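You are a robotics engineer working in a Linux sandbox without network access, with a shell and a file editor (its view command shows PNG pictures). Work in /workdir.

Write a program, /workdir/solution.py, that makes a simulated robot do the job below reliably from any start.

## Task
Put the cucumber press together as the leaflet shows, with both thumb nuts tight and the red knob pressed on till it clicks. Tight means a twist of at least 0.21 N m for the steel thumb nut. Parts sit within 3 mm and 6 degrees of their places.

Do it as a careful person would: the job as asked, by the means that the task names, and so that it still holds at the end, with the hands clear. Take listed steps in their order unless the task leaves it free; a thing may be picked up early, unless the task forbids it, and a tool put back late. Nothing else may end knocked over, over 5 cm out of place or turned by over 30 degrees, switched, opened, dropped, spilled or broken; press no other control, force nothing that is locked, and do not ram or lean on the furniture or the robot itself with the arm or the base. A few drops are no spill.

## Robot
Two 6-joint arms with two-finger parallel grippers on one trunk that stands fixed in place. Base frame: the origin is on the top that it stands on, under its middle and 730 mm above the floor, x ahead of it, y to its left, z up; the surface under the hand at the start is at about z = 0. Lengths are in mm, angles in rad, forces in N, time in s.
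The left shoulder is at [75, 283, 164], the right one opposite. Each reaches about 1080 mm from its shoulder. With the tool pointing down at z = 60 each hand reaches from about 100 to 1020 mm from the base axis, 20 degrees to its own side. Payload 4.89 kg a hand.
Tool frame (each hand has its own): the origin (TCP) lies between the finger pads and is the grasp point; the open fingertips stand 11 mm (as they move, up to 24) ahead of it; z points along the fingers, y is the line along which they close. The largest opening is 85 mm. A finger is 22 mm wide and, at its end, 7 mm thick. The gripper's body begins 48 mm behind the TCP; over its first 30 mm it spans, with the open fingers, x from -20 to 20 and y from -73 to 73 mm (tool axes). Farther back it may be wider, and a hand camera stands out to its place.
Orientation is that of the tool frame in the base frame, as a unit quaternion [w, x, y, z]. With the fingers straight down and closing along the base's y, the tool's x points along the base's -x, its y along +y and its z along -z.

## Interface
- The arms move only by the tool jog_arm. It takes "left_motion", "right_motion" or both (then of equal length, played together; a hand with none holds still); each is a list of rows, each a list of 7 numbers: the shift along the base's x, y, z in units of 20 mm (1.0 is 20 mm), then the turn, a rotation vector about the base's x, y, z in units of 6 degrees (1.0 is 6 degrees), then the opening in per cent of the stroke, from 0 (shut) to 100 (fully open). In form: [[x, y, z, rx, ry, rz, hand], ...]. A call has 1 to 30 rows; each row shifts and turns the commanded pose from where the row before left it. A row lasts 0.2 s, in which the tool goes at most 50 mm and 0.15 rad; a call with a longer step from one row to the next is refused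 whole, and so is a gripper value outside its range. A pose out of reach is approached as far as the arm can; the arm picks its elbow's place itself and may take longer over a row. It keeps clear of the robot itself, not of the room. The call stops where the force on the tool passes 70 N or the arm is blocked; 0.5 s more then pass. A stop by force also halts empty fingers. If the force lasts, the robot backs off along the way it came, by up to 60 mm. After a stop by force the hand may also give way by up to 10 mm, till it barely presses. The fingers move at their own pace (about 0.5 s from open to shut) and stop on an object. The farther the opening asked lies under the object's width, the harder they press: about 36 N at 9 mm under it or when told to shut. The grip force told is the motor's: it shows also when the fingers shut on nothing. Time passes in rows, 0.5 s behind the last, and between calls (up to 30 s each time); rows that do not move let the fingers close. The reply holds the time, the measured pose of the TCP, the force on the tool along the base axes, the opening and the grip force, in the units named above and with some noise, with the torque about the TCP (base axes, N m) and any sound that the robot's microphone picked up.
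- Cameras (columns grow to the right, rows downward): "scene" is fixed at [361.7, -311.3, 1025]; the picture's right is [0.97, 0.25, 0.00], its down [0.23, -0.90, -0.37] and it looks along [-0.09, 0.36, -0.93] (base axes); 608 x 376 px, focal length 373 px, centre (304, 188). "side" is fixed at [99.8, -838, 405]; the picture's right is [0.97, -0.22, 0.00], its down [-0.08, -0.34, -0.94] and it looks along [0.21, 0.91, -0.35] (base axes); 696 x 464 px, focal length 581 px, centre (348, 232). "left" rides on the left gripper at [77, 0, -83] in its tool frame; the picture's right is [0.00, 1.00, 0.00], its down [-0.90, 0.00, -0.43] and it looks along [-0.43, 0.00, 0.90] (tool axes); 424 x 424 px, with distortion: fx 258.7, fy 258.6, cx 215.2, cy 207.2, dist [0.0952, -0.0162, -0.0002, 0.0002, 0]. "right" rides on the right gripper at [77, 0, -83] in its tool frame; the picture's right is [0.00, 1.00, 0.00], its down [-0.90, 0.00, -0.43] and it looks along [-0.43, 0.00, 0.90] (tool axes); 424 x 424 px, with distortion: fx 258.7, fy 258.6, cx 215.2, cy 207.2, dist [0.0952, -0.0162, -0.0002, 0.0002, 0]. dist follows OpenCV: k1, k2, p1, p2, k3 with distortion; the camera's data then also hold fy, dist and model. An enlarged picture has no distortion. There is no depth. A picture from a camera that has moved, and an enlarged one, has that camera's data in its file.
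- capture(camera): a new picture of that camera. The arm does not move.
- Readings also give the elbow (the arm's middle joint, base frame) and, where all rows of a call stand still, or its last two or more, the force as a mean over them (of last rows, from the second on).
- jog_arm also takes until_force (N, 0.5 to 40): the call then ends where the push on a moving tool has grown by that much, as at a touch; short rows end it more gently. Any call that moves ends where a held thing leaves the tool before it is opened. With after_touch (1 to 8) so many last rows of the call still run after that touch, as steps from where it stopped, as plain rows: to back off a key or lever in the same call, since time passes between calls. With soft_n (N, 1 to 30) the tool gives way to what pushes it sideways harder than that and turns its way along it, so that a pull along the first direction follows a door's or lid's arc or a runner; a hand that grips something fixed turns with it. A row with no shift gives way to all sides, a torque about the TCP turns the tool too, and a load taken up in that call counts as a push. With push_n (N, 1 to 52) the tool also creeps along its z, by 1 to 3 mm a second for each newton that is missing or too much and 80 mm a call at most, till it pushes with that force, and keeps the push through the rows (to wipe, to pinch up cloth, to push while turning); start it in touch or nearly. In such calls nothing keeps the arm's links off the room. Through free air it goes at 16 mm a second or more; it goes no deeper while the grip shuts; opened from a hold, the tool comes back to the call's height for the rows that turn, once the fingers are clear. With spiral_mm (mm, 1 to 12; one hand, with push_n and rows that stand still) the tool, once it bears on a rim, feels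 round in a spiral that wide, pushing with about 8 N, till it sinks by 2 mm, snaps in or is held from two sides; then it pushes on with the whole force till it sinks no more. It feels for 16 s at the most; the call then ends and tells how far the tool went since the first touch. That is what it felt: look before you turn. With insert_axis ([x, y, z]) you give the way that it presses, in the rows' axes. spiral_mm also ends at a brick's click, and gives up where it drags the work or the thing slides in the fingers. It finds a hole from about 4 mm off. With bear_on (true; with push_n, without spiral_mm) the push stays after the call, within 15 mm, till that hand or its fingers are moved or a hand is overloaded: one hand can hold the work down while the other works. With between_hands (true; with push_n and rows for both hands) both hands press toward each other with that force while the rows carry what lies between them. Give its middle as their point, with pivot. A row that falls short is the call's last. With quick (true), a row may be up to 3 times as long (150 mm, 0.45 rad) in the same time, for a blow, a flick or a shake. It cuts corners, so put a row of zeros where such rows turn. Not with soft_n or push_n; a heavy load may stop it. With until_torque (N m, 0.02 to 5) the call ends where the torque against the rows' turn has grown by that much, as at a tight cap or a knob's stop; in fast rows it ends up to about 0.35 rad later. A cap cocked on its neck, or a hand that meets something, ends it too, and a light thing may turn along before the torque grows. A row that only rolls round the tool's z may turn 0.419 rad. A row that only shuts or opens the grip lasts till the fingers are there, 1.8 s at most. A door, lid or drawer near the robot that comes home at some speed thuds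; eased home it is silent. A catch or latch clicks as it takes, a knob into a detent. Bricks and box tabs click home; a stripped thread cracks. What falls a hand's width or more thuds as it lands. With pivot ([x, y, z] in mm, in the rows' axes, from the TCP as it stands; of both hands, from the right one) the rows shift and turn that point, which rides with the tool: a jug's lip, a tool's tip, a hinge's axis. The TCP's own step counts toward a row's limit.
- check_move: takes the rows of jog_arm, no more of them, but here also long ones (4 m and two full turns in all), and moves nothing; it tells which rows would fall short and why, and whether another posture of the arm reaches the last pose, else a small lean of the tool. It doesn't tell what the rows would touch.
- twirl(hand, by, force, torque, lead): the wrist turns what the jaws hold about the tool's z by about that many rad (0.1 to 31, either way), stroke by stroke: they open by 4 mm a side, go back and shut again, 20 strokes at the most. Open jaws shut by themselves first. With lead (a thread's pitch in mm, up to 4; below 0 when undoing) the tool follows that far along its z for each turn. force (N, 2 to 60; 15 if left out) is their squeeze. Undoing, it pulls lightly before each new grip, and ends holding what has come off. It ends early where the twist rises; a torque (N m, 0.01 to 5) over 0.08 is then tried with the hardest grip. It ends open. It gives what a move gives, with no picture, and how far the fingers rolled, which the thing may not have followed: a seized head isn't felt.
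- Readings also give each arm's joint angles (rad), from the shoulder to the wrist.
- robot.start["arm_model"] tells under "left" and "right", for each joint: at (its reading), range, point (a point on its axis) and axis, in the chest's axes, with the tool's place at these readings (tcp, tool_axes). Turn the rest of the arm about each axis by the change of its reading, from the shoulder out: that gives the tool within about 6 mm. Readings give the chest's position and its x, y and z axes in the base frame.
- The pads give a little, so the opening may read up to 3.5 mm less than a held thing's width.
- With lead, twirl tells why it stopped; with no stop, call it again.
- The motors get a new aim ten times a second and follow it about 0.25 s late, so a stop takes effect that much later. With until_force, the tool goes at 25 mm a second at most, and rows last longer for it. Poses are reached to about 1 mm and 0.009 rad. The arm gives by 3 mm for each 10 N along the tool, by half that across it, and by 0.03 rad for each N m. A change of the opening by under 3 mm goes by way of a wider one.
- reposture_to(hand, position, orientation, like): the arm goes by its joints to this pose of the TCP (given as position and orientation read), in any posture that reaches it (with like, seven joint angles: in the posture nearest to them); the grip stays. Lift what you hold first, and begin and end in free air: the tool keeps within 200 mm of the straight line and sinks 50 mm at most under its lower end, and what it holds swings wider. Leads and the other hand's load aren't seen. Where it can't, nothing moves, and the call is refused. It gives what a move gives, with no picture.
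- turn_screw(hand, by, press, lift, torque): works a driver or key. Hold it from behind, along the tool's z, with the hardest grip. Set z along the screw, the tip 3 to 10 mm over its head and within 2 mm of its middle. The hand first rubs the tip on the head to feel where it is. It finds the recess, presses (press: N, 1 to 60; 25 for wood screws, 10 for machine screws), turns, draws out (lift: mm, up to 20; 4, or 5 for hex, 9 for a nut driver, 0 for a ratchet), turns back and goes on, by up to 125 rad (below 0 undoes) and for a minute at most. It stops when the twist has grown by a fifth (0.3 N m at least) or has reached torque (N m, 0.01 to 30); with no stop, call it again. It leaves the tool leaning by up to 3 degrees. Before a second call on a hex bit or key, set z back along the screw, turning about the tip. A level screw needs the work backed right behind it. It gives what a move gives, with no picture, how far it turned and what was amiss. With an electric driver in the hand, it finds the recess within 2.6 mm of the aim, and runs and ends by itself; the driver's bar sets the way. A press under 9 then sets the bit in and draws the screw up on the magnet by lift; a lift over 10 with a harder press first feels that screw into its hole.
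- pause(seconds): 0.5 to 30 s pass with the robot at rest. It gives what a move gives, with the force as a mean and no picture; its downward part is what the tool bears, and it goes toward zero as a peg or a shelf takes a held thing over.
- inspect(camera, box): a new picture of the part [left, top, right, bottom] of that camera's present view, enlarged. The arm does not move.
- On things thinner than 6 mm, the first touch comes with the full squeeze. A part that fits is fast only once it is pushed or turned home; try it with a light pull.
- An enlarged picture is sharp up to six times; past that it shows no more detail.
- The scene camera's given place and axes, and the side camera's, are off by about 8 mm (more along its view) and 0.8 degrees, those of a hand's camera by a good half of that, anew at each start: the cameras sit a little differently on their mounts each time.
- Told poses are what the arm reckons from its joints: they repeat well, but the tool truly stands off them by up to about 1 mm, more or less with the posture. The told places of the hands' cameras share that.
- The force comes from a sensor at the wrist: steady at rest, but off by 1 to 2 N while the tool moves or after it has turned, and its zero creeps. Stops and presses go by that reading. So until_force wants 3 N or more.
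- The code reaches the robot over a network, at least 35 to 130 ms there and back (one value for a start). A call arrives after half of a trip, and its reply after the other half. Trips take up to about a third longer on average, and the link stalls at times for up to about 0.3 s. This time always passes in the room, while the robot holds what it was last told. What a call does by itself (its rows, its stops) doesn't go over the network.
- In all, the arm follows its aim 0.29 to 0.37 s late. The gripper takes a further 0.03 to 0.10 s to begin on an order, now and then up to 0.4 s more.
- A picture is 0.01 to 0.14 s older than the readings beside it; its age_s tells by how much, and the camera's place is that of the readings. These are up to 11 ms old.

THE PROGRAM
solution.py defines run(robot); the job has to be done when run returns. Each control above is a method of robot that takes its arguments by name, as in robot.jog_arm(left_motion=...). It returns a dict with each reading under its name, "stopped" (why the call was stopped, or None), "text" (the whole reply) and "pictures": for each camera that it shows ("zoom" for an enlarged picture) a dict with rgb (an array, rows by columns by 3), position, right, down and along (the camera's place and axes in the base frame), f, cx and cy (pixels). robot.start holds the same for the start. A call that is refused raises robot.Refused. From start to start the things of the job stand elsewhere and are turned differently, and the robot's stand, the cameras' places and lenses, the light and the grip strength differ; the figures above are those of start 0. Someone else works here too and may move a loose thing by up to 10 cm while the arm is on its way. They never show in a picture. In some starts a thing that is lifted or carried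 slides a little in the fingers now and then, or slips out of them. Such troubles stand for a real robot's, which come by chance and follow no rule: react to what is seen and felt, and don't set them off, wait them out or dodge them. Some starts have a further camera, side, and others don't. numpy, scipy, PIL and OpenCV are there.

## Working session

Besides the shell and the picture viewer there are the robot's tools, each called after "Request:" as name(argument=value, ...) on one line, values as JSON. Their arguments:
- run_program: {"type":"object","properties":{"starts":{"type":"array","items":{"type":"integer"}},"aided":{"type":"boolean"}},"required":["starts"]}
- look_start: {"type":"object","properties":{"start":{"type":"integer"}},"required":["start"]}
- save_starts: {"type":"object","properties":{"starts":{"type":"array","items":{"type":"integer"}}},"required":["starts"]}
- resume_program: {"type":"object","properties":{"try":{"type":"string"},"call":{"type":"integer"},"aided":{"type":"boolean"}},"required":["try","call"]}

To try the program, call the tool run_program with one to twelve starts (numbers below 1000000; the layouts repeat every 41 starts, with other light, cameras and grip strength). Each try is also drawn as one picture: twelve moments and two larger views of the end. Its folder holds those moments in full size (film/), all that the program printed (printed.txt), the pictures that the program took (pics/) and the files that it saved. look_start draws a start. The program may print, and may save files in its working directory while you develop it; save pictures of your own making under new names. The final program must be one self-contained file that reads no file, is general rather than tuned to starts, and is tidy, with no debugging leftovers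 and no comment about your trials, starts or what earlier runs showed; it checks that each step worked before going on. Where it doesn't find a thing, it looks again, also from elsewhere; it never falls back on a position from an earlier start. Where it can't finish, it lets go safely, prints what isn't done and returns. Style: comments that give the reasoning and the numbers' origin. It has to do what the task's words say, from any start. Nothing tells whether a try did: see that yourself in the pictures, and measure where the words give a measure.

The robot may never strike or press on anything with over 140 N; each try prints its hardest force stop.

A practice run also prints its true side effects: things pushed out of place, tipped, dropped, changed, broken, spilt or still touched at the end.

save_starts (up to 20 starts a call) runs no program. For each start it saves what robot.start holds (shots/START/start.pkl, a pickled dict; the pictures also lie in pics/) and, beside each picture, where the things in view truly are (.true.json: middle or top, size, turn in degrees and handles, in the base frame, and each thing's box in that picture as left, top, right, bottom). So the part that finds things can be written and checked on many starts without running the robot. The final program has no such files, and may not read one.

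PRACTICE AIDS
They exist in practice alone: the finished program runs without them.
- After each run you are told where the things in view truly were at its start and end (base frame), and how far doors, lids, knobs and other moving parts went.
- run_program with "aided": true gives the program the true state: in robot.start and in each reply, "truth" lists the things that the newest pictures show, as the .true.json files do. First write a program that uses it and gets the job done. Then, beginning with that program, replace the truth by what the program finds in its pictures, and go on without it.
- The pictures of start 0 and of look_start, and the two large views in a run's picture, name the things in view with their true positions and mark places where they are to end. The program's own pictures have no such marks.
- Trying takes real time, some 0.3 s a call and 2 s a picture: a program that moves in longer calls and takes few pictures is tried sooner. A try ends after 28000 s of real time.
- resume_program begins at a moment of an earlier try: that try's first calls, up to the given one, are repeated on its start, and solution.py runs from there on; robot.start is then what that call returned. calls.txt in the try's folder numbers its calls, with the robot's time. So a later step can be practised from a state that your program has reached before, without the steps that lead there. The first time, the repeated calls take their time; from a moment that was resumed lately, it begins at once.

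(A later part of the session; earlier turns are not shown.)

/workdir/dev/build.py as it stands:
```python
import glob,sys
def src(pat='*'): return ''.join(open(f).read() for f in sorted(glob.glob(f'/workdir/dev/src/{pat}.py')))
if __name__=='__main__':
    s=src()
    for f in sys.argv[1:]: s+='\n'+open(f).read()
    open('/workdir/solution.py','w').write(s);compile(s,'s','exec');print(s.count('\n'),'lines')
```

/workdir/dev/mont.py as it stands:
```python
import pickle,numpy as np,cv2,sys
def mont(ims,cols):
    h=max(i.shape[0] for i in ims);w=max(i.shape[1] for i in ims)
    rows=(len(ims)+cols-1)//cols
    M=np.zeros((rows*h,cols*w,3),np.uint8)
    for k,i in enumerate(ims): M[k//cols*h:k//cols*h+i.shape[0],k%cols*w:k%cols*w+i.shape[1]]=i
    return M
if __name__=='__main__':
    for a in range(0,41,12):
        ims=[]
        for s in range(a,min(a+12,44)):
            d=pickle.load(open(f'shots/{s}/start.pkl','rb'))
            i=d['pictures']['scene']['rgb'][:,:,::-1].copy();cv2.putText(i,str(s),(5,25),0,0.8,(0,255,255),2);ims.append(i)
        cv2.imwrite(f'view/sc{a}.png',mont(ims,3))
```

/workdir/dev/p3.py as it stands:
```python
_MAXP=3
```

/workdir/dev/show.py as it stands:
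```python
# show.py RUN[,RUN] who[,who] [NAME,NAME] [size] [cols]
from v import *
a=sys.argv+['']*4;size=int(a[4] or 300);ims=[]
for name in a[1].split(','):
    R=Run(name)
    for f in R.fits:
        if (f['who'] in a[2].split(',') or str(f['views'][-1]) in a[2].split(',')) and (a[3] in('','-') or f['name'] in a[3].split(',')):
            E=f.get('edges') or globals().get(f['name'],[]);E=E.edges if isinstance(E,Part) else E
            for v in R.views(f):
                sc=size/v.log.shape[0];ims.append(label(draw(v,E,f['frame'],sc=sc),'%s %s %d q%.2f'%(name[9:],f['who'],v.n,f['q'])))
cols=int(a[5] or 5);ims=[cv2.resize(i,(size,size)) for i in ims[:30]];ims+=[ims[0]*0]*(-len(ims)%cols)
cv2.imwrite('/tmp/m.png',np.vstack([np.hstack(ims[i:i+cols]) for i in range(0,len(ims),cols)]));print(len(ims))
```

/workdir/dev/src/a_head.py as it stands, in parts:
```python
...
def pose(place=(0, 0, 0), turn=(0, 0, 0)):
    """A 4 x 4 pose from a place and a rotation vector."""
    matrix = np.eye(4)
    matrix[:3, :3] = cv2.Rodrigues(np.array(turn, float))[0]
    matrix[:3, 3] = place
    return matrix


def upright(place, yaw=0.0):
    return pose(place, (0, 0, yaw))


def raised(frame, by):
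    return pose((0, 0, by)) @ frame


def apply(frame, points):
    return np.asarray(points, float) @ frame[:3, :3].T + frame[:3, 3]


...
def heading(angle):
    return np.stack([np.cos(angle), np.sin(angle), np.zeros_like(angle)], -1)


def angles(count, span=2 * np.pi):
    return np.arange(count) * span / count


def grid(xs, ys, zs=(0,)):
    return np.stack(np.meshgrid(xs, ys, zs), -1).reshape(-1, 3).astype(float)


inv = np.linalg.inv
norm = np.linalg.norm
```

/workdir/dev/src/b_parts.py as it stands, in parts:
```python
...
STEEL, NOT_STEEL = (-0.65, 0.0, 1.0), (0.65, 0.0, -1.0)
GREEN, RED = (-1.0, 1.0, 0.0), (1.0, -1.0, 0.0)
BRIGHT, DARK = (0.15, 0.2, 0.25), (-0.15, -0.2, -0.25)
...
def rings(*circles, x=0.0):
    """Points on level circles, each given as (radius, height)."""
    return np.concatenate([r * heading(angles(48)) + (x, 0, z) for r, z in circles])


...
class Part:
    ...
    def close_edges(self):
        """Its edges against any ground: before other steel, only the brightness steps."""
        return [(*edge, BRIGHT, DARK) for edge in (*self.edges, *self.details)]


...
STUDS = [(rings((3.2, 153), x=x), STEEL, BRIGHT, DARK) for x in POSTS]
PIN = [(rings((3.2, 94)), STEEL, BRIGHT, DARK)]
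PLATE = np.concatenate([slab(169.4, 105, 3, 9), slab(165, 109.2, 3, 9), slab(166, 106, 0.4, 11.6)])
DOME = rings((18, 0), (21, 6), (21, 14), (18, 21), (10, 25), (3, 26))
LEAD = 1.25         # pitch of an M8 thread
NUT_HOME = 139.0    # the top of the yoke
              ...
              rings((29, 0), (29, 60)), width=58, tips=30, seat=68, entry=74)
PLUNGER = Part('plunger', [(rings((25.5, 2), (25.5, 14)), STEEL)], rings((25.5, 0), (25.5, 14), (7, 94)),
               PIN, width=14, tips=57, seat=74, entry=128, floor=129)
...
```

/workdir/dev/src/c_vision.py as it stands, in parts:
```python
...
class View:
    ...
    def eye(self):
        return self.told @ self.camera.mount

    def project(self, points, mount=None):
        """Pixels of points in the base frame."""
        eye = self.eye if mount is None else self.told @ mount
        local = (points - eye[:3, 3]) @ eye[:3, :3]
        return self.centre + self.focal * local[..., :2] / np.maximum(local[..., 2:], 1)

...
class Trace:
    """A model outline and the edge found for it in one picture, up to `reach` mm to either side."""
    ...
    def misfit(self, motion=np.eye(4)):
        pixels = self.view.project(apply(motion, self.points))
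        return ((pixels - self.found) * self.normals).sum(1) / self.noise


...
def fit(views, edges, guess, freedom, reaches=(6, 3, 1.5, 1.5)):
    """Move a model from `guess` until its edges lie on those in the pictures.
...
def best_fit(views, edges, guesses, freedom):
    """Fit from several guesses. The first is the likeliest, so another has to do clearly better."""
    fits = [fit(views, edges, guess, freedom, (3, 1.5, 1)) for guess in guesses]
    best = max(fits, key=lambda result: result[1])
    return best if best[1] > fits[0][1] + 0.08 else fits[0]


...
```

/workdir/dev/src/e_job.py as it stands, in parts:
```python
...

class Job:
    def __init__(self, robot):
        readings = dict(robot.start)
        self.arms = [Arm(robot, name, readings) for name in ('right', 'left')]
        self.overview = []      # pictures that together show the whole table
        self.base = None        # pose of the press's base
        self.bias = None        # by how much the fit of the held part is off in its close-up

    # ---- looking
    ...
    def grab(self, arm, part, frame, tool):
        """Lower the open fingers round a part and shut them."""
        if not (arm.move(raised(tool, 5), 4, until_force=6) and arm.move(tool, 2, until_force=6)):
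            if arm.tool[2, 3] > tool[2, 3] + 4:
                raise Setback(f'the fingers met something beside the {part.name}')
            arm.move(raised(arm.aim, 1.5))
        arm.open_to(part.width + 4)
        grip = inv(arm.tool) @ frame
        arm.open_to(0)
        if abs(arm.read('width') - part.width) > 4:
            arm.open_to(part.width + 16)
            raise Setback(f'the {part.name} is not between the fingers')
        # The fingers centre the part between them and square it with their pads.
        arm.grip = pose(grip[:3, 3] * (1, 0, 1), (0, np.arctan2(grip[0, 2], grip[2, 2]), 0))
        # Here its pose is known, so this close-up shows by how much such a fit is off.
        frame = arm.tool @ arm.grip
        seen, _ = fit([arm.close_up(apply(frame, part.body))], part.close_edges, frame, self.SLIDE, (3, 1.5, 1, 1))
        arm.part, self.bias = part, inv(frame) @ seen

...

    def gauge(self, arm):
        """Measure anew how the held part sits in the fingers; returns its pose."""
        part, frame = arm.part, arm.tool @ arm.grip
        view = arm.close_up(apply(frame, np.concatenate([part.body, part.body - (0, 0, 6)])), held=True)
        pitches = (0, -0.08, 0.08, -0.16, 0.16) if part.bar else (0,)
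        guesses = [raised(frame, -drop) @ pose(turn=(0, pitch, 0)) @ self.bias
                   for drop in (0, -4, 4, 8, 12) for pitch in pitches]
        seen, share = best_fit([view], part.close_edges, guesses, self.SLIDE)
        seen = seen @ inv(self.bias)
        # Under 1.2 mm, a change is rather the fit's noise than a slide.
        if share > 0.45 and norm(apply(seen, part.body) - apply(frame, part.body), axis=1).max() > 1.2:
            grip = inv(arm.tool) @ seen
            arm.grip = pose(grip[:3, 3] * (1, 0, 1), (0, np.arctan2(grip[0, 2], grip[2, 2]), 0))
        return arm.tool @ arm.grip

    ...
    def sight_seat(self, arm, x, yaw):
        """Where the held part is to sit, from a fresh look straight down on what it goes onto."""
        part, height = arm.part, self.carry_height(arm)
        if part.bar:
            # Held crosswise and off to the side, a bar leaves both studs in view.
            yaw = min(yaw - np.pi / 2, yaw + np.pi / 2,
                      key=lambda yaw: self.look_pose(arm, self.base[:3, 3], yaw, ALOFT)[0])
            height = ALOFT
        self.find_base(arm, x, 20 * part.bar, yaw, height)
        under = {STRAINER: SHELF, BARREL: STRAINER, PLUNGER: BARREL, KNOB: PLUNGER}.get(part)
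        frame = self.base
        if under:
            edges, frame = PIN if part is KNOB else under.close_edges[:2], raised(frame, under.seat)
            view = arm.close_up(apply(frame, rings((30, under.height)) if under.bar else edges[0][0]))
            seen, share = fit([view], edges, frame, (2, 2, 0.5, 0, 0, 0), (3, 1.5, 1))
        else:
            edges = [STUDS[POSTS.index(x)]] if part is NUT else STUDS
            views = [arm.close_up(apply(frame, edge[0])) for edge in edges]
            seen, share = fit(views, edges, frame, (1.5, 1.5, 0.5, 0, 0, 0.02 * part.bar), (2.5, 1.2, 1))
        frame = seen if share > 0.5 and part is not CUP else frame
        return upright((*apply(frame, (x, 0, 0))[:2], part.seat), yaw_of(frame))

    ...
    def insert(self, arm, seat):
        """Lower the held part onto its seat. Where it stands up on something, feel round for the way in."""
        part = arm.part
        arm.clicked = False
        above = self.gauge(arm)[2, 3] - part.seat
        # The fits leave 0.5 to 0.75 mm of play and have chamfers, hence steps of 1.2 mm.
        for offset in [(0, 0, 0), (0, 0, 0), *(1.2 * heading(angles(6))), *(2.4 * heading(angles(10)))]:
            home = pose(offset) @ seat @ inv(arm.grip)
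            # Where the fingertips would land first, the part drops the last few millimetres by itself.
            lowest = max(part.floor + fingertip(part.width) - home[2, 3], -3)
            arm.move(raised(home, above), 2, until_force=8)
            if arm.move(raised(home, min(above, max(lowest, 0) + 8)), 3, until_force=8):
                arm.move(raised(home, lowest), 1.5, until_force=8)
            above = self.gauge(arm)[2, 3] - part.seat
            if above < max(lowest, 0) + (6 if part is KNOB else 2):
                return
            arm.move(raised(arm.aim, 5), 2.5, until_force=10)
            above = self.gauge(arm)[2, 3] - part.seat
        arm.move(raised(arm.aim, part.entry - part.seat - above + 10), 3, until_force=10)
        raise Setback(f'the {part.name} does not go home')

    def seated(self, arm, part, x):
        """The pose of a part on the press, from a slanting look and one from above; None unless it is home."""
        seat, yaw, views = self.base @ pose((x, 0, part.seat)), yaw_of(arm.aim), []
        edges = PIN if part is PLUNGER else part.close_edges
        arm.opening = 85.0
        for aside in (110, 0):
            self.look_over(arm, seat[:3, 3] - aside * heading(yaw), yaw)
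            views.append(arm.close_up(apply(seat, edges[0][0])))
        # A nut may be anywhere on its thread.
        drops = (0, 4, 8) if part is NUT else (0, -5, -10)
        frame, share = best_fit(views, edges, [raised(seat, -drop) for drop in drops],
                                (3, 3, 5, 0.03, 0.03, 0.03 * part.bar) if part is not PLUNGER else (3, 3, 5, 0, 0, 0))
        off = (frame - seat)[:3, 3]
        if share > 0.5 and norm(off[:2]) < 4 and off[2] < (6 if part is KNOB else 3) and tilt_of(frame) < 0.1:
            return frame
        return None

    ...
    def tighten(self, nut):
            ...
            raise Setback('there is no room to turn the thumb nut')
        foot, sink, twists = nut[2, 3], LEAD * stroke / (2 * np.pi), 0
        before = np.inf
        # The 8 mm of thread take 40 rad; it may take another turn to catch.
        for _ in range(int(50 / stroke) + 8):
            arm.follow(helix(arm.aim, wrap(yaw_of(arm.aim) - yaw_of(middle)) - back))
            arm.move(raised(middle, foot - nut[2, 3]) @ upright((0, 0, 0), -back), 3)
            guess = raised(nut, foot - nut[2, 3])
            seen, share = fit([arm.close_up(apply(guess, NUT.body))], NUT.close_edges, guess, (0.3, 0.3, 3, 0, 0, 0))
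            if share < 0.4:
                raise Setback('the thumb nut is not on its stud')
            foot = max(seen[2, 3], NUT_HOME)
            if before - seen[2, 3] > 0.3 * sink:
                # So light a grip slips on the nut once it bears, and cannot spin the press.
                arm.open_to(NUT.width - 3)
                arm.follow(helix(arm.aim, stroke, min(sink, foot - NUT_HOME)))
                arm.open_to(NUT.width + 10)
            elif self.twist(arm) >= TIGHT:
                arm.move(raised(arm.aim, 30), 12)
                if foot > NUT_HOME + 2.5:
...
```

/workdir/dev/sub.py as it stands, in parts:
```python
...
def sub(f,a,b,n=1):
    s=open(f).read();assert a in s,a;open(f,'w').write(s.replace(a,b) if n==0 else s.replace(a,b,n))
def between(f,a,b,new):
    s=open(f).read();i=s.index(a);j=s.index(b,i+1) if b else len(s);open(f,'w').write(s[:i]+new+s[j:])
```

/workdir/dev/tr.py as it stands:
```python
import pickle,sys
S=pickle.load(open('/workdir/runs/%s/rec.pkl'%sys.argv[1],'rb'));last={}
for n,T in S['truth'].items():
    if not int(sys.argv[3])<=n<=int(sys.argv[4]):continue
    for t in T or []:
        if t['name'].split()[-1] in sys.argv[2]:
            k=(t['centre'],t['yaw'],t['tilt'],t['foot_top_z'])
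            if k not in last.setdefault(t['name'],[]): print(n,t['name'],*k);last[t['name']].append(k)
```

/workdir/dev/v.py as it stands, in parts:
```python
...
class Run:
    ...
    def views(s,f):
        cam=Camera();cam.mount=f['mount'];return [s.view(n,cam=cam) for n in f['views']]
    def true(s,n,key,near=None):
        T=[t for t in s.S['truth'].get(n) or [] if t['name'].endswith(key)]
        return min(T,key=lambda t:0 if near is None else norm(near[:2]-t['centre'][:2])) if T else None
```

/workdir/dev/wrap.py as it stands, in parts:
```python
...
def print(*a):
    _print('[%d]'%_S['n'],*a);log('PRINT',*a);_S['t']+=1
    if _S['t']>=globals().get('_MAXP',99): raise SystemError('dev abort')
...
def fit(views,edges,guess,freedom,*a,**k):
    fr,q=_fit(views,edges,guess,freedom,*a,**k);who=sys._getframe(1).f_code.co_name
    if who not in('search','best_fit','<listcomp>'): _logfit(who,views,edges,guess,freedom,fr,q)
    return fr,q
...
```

```bash
cd /workdir/dev; python3 show.py 019_start7 grab,gauge,seated,sight_seat PLUNGER,PIN 260 6; cp /tmp/m.png /tmp/m1.png;  python3 show.py 019_start35 264,268,437,713,161 - 260 6; python3 -c "
import cv2,numpy as np
cv2.imwrite('/tmp/m.png',np.vstack([cv2.imread('/tmp/m1.png'),cv2.imread('/tmp/m.png')]))"
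```

```text
6
6
```

View /tmp/m.png

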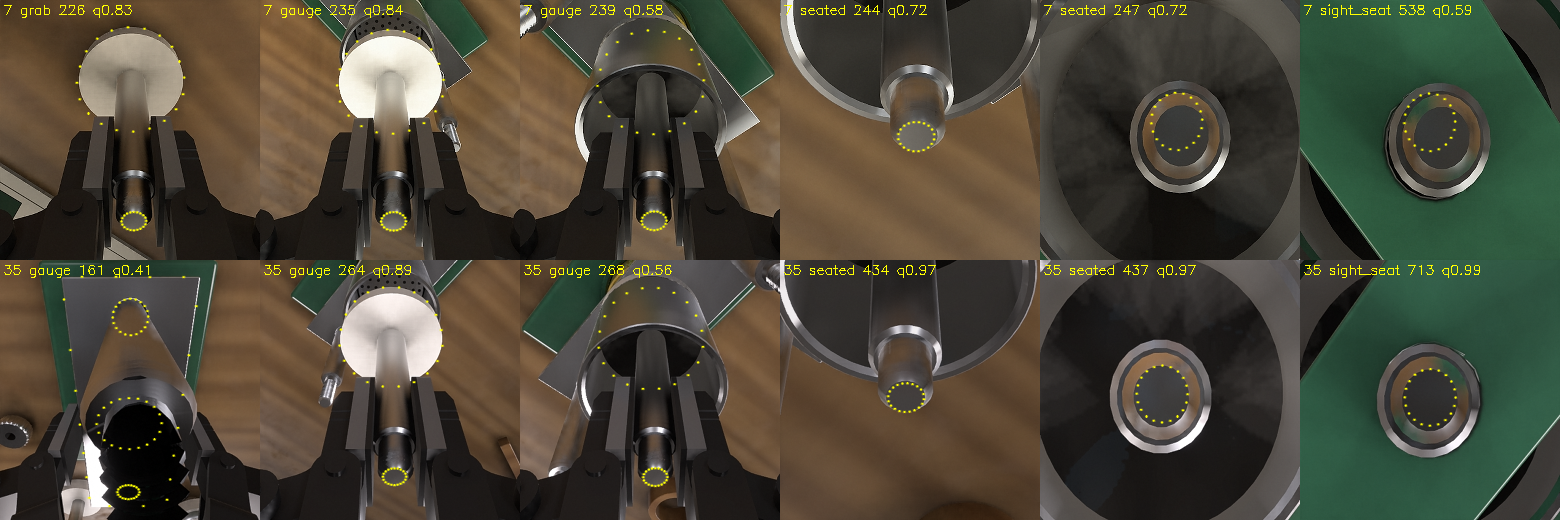

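```bash
cd /workdir; dev/L 019_start7 214 241 170 | sed -E 's/ +/ /g; s/M \[[^]]*\]//'; python3 dev/tr.py 019_start7 plunger 214 250; grep -h "FIT tighten" runs/019_start7/log.txt | sed -E 's/ +/ /g' | awk '{printf "%s %s | ", $4, $0~/x/?"":substr($0,index($0,"] d")-6,6)}'; grep -h "FIT grab" runs/019_start*/log.txt | sed -E 's/ +/ /g; s/\[ /[/g; s/ \]/]/g; s/(q[0-9.]+) \[[^]]*\]/\1/'
```

```text
215 285s r travel<look_over<examine n12 [495.2,-128.8,294.7] F [0.3,0.2,-0.6]  w 85.2 0.1 
 FIT fit_standing PLUNGER [216] q1.00 [ 420.7 -148. -3.6] d [ 0.3 -0. -3.6] [0. 0. 0.] ERR [-0.3 -0. -3.6] tilt 0/0.0
 FIT fit_standing PLUNGER [216] q1.00 [ 420.9 -148. 0. ] d [0.2 0. 0. ] [0. 0. 0.] ERR [-0.1 0. 0. ] tilt 0/0.0
220 289s r travel<pick n10 [420.9,-147.9,130.7] F [0.2,0.3,0.3]  w 30.5 0.0 
 FIT fit_standing PLUNGER [221] q0.89 [ 421.8 -147.4 -3.5] d [ 0.9 0.6 -3.5] [0. 0. 0.] ERR [ 0.8 0.6 -3.5] tilt 0/0.0
 FIT fit_standing PLUNGER [221] q0.66 [ 421.4 -147.9 0. ] d [0.5 0.4 0. ] [0. 0. 0.] ERR [0.4 0.1 0. ] tilt 0/0.0
222 292s r move<grab<pick n12 [421.6,-147.4,86.3] F [-0.1,-0.4,-0.2]  w 30.5 0.0 
223 293s r move<grab<pick n3 [420.9,-147.9,80.7] F [-0.2,0.1,-0.2]  w 30.5 0.0 
224 294s r open_to<grab<pick n1 [421.0,-147.8,80.8] F [-0.3,0.0,0.0]  w 18.5 0.2 
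225 295s r open_to<grab<pick n1 [421.0,-147.7,80.8] F [-0.5,0.5,0.2]  w 13.9 33.1 
 FIT grab PLUNGER [226] q0.83 [ 420.6 -147.3 2.7] d [0.1 0.1 2.7] [-0.1 -1.3 -0. ] ERR [-1.1 -1.2 2.7] tilt 0/1.3
227 297s r move<pick n5 [421.2,-147.6,130.3] F [-0.2,0.4,-1.8]  w 13.9 32.4 
230 302s r travel<look_over<find_base<sight_seat n16 [234.8,-48.6,275.0] F [0.5,0.0,-1.8]  w 13.9 32.8 
 FIT fit_standing BASE [231] q0.79 [172.9 -94.7 -0.4] d [ 0.2 -0. -0.4] [0. 0. 0.1] ERR [-0.1 0.3 0.1] tilt 0/0.0
 FIT fit_standing BASE [231] q0.79 [172.9 -94.7 0. ] d [0.1 0. 0. ] [0. 0. 0.] ERR [-0.1 0.3 0.5] tilt 0/0.0
 FIT sight_seat BARREL [232] q0.90 [172.9 -94.2 68.1] d [0.5 0.1 0.1] [0. 0. 0.] ERR [-0.1 -0.2 0.1] tilt 0/0.0
234 304s r travel<place n8 [172.7,-93.6,230.9] F [0.0,0.0,-1.3]  w 13.9 33.3 
 FIT gauge PLUNGER [235] q0.84 [172.6 -93.7 153.7] d [-0.2 -0. 0.9] [ 0.1 -0.5 -0. ] ERR [-1.7 -0.6 3.7] tilt 0/1.8
236 305s r move<insert<place n1 [173.8,-93.2,230.8] F [0.1,0.1,-1.4]  w 13.9 32.4 
237 311s r move<insert<place n24 [174.0,-93.4,161.0] F [-0.2,-0.3,-1.4]  w 13.9 33.0 
238 313s r move<insert<place n6 [173.7,-93.7,155.0] F [-0.7,-0.4,3.2]  w 13.9 33.0 
 FIT gauge PLUNGER [239] q0.58 [172.6 -93.8 78.1] d [-0. -0. 0.3] [ 0. -0.4 -0. ] ERR [-1.4 -1.8 4.1] tilt 1/1.7
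240 315s r open_to<let_go<place n1 [173.7,-93.7,155.1] F [-0.1,-0.2,0.2]  w 25.9 0.1 
241 316s r move<let_go<place n4 [173.7,-93.7,200.3] F [0.1,0.0,-0.2]  w 25.9 0.0 
216 press plunger [421.0, -148.0, 47.0] 74.0 0 [0.0, 94.0]
226 press plunger [421.0, -147.0, 47.0] 74.0 0 [0.0, 94.0]
231 press plunger [235.0, -48.0, 242.0] 66.0 0 [194.0, 289.0]
235 press plunger [173.0, -94.0, 197.0] 66.0 0 [150.0, 244.0]
239 press plunger [173.0, -93.0, 121.0] 66.0 1 [74.0, 168.0]
244 press plunger [173.0, -93.0, 121.0] 66.0 0 [74.0, 168.0]
[324]  147.2 | [330]  146.1 | [336]  145.4 | [342]  144.2 | [348]  143.2 | [354]  142.4 | [360]  141.5 | [366]  140.9 | [372]  139.4 | [378]  141.2 | [433]  146.8 | [439]  146.3 | [445]  145.3 | [451]  144.5 | [457]  143.1 | [463]  142.1 | [469]  141.5 | [475]  140.5 | [481]  139.6 | [487]  139.2 | [493]  138.8 | [499]  138.4 | [505]  138.  | [511]  138.  |  FIT grab CUP [110] q1.00 d [0.2 0.4 -0.3] [-0.1 0.3 0.] ERR [-0.3 0.1 -0.1] tilt 0/0.4
 FIT grab SHELF [146] q0.98 d [0.9 -0.3 -0.4] [-0. 0.1 0.1] ERR [-0.5 0.2 -0.1] tilt 0/0.1
 FIT grab STRAINER [187] q0.92 d [-0.5 -0. -0.4] [0. 0.3 -0.] ERR [-0.8 0.7 -0.] tilt 0/0.2
 FIT grab BARREL [221] q0.98 d [0. 0. -0.2] [0. 0.1 0.] ERR [0.2 0.2 -0.1] tilt 0/0.1
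 FIT grab PLUNGER [255] q0.83 d [-0.1 -0.3 -0.4] [0. 0.3 0.] ERR [-0.7 1.1 -0.4] tilt 0/0.5
 FIT grab PLUNGER [416] q0.85 d [-0.4 -0. -1.2] [0.1 0.6 -0.] ERR [0.6 1.2 -1.2] tilt 0/0.4
 FIT grab YOKE [451] q0.99 d [-0. -0.1 -0.7] [-0. -0.1 -0.3] ERR [-0.6 -0.1 -0.6] tilt 0/0.2
 FIT grab NUT [491] q1.00 d [-0.2 0. 1.] [0. -0.5 -0.] ERR [-0.8 1. 1.1] tilt 1/0.5
 FIT grab NUT [602] q1.00 d [-0.3 -0.2 0.5] [0.1 -1.6 0.] ERR [-0.4 0.4 0.5] tilt 1/1.6
 FIT grab KNOB [707] q0.97 d [-0.4 0.1 1.1] [-0. -1.6 -0.] ERR [0. 0.3 1.3] tilt 1/1.6
 FIT grab CUP [85] q1.00 d [0.2 0.1 -1.1] [-0. 1.3 0.] ERR [0. 0.4 -0.8] tilt 0/1.2
 FIT grab SHELF [121] q0.96 d [-0.8 0.1 0.2] [0. -0.1 0.2] ERR [0. 0.2 0.2] tilt 0/0.3
 FIT grab STRAINER [158] q0.93 d [0.4 0. -0.] [0.1 0.6 -0.] ERR [0.5 -0.6 0.2] tilt 0/0.7
 FIT grab BARREL [192] q0.98 d [0.1 0. 0.4] [0.1 0.2 0.] ERR [0.4 0.1 0.4] tilt 0/0.3
 FIT grab PLUNGER [226] q0.83 d [0.1 0.1 2.7] [-0.1 -1.3 -0.] ERR [-1.1 -1.2 2.7] tilt 0/1.3
 FIT grab YOKE [260] q0.99 d [0.7 0.3 -0.5] [-0.1 -0. 0.] ERR [-0.1 0.7 -0.3] tilt 0/0.0
 FIT grab NUT [295] q1.00 d [-0.2 0.3 1.3] [-0. -1. 0.] ERR [0.3 -0.4 1.3] tilt 1/1.0
 FIT grab NUT [404] q1.00 d [-0.4 0.3 0.9] [-0.1 -1.4 0.] ERR [0.2 -0.3 1.1] tilt 0/1.4
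 FIT grab KNOB [532] q0.98 d [-0.3 -0. 2.] [0. -1.2 0.] ERR [0.1 -0.6 2.] tilt 0/1.2
```

```bash
cd /workdir/dev && cat > t10.py <<'E'
from v import *
obs={'KNOB':[],'PLUNGER':[]}
for name in('019_start7','019_start35'):
    R=Run(name);done=set()
    for f in R.fits:
        if f['name'] in obs and (f['who'] in('fit_standing','grab') or f['name']=='KNOB'):
            for v in R.views(f):
                t=R.true(v.n,f['name'].lower())
                if v.n not in done and t: done.add(v.n);obs[f['name']].append([v,upright((*f['frame'][:2,3],t['foot_top_z'][0]))])
for key,zs,r,tint in(('KNOB',[0,3,7,11,15,19,22,24.5,26],[17,19,20.5,21,20.5,18.5,15.5,11,4],RED),('PLUNGER',[0,2,12.5,14],[24,25.3,25.3,24.5],STEEL)):
    r=np.array(r,float)
    for it in range(8):
        P=rings(*zip(r,zs));A=[];b=[]
        for o in obs[key]:
            v=o[0];o[1],q=fit([v],[(P,tint)],o[1],(.2,.2,0,0,0,0),(2,1))
            t=Trace(v,apply(o[1],P),[tint],1.5);L=apply(inv(o[1]),t.points);out=L*(1,1,0)/norm(L[:,:2],axis=1)[:,None]
            m=t.misfit();g=(((v.project(t.points+out*.01)-v.project(t.points))*t.normals).sum(1)/t.noise)/.01
            W=np.array([np.interp(L[:,2],zs,e) for e in np.eye(len(zs))]).T;w=np.sqrt(t.weight/(1+m**2))
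            A.append(W*(g*w)[:,None]);b.append(-m*w)
        A=np.vstack(A);b=np.concatenate(b);r+=np.linalg.solve(A.T@A+20*np.eye(len(r)),A.T@b)
    print(key,r,np.sqrt((b**2).mean()),np.sqrt((A**2).sum(0)))
E
python3 t10.py
```

```text
KNOB [16.79 18.64 20.97 19.94 21.17 20.9  15.55 11.    4.  ] 0.4799879208123173 [ 3.97  9.75 44.99  6.65 41.11 46.77  0.    0.    0.  ]
PLUNGER [23.98 25.56 25.35 24.24] 0.3546817462732687 [ 0.   40.75 61.46  0.  ]
```

```bash
cd /workdir/dev && python3 - <<'E'
import sys;sys.path.insert(0,'/workdir/dev')
from sub import *
f='b_parts.py'
sub(f,"PIN = [(rings((3.2, 94)), STEEL, BRIGHT, DARK)]","PIN = [(rings(*circles), STEEL, BRIGHT, DARK) for circles in ([(3.2, 94)], [(3.2, 94), (4.8, 92)], [(7, 81)])]")
sub(f,"rings((18, 0), (21, 6), (21, 14), (18, 21), (10, 25), (3, 26))","rings((17, 0), (21, 7), (21, 19), (15, 23), (3, 26))")
sub(f,"rings((25.5, 2), (25.5, 14))","rings((25.5, 2), (25.4, 12.5))")
f='c_vision.py'
sub(f,"freedom, (3, 1.5, 1)) for guess","freedom, (2, 1.2, 0.8)) for guess")
sub(f,"fits[0][1] + 0.08","fits[0][1] + 0.05")
f='e_job.py'
sub(f,"frame, self.SLIDE, (3, 1.5, 1, 1))","frame, play(part), (2, 1.2, 0.8))")
between(f,"    SLIDE = ","    def gauge","")
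sub(f,"class Job:",'''def play(part):
    """The freedom of a held part: it slides down between the pads, and a bar may pitch."""
    return (1, 0.5, 5, 0.01, 0.05, 0.01) if part.bar else (0.1, 0.3, 5, 0, 0, 0)


class Job:''')
between(f,"        pitches = (0, -0.08","        seen = seen @ inv","""        pitches = (0, -0.06, 0.06, -0.12, 0.12, -0.2, 0.2) if part.bar else (0,)
        guesses = [raised(frame, -drop) @ pose(turn=(0, pitch, 0)) @ self.bias
                   for drop in (0, -6, -3, 3, 6, 9, 12) for pitch in pitches]
        seen, share = best_fit([view], part.close_edges, guesses, play(part))
""")
sub(f,"seen, share = fit([view], edges, frame, (2, 2, 0.5, 0, 0, 0), (3, 1.5, 1))","seen, share = best_fit([view], edges, around(frame, 2), (2, 2, 0.5, 0, 0, 0))")
sub(f,"seen, share = fit(views, edges, frame, (1.5, 1.5, 0.5, 0, 0, 0.02 * part.bar), (2.5, 1.2, 1))","seen, share = best_fit(views, edges, around(frame, 2), (1.5, 1.5, 0.5, 0, 0, 0.02 * part.bar))")
sub(f,"[raised(seat, -drop) for drop in drops]","[guess for drop in drops for guess in around(raised(seat, -drop), 2)]")
sub(f,"*(2.4 * heading(angles(10)))]","*(2.4 * heading(angles(6) + 0.5))]")
sub(f,"NUT.close_edges, guess, (0.3, 0.3, 3, 0, 0, 0))","NUT.close_edges[:1], guess, (0.3, 0.3, 3, 0, 0, 0), (1.5, 1, 0.8))")
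sub(f,"foot = max(seen[2, 3], NUT_HOME)","foot = np.clip(seen[2, 3], NUT_HOME, foot)")
f='a_head.py'
sub(f,"def grid(",'''def around(frame, by):
    """A pose, and six more on a level circle round it."""
    return [frame, *(pose(shift) @ frame for shift in by * heading(angles(6)))]


def grid(''')
E
sed -i "s/if who not in('search','best_fit','<listcomp>')/if who=='fit_standing': who=sys._getframe(2).f_code.co_name if freedom[2]==0 else 'search'\n    if who not in('search','best_fit','<listcomp>')/" wrap.py
cd /workdir; python3 dev/build.py dev/wrap.py dev/p3.py
```

```text
1145 lines
```

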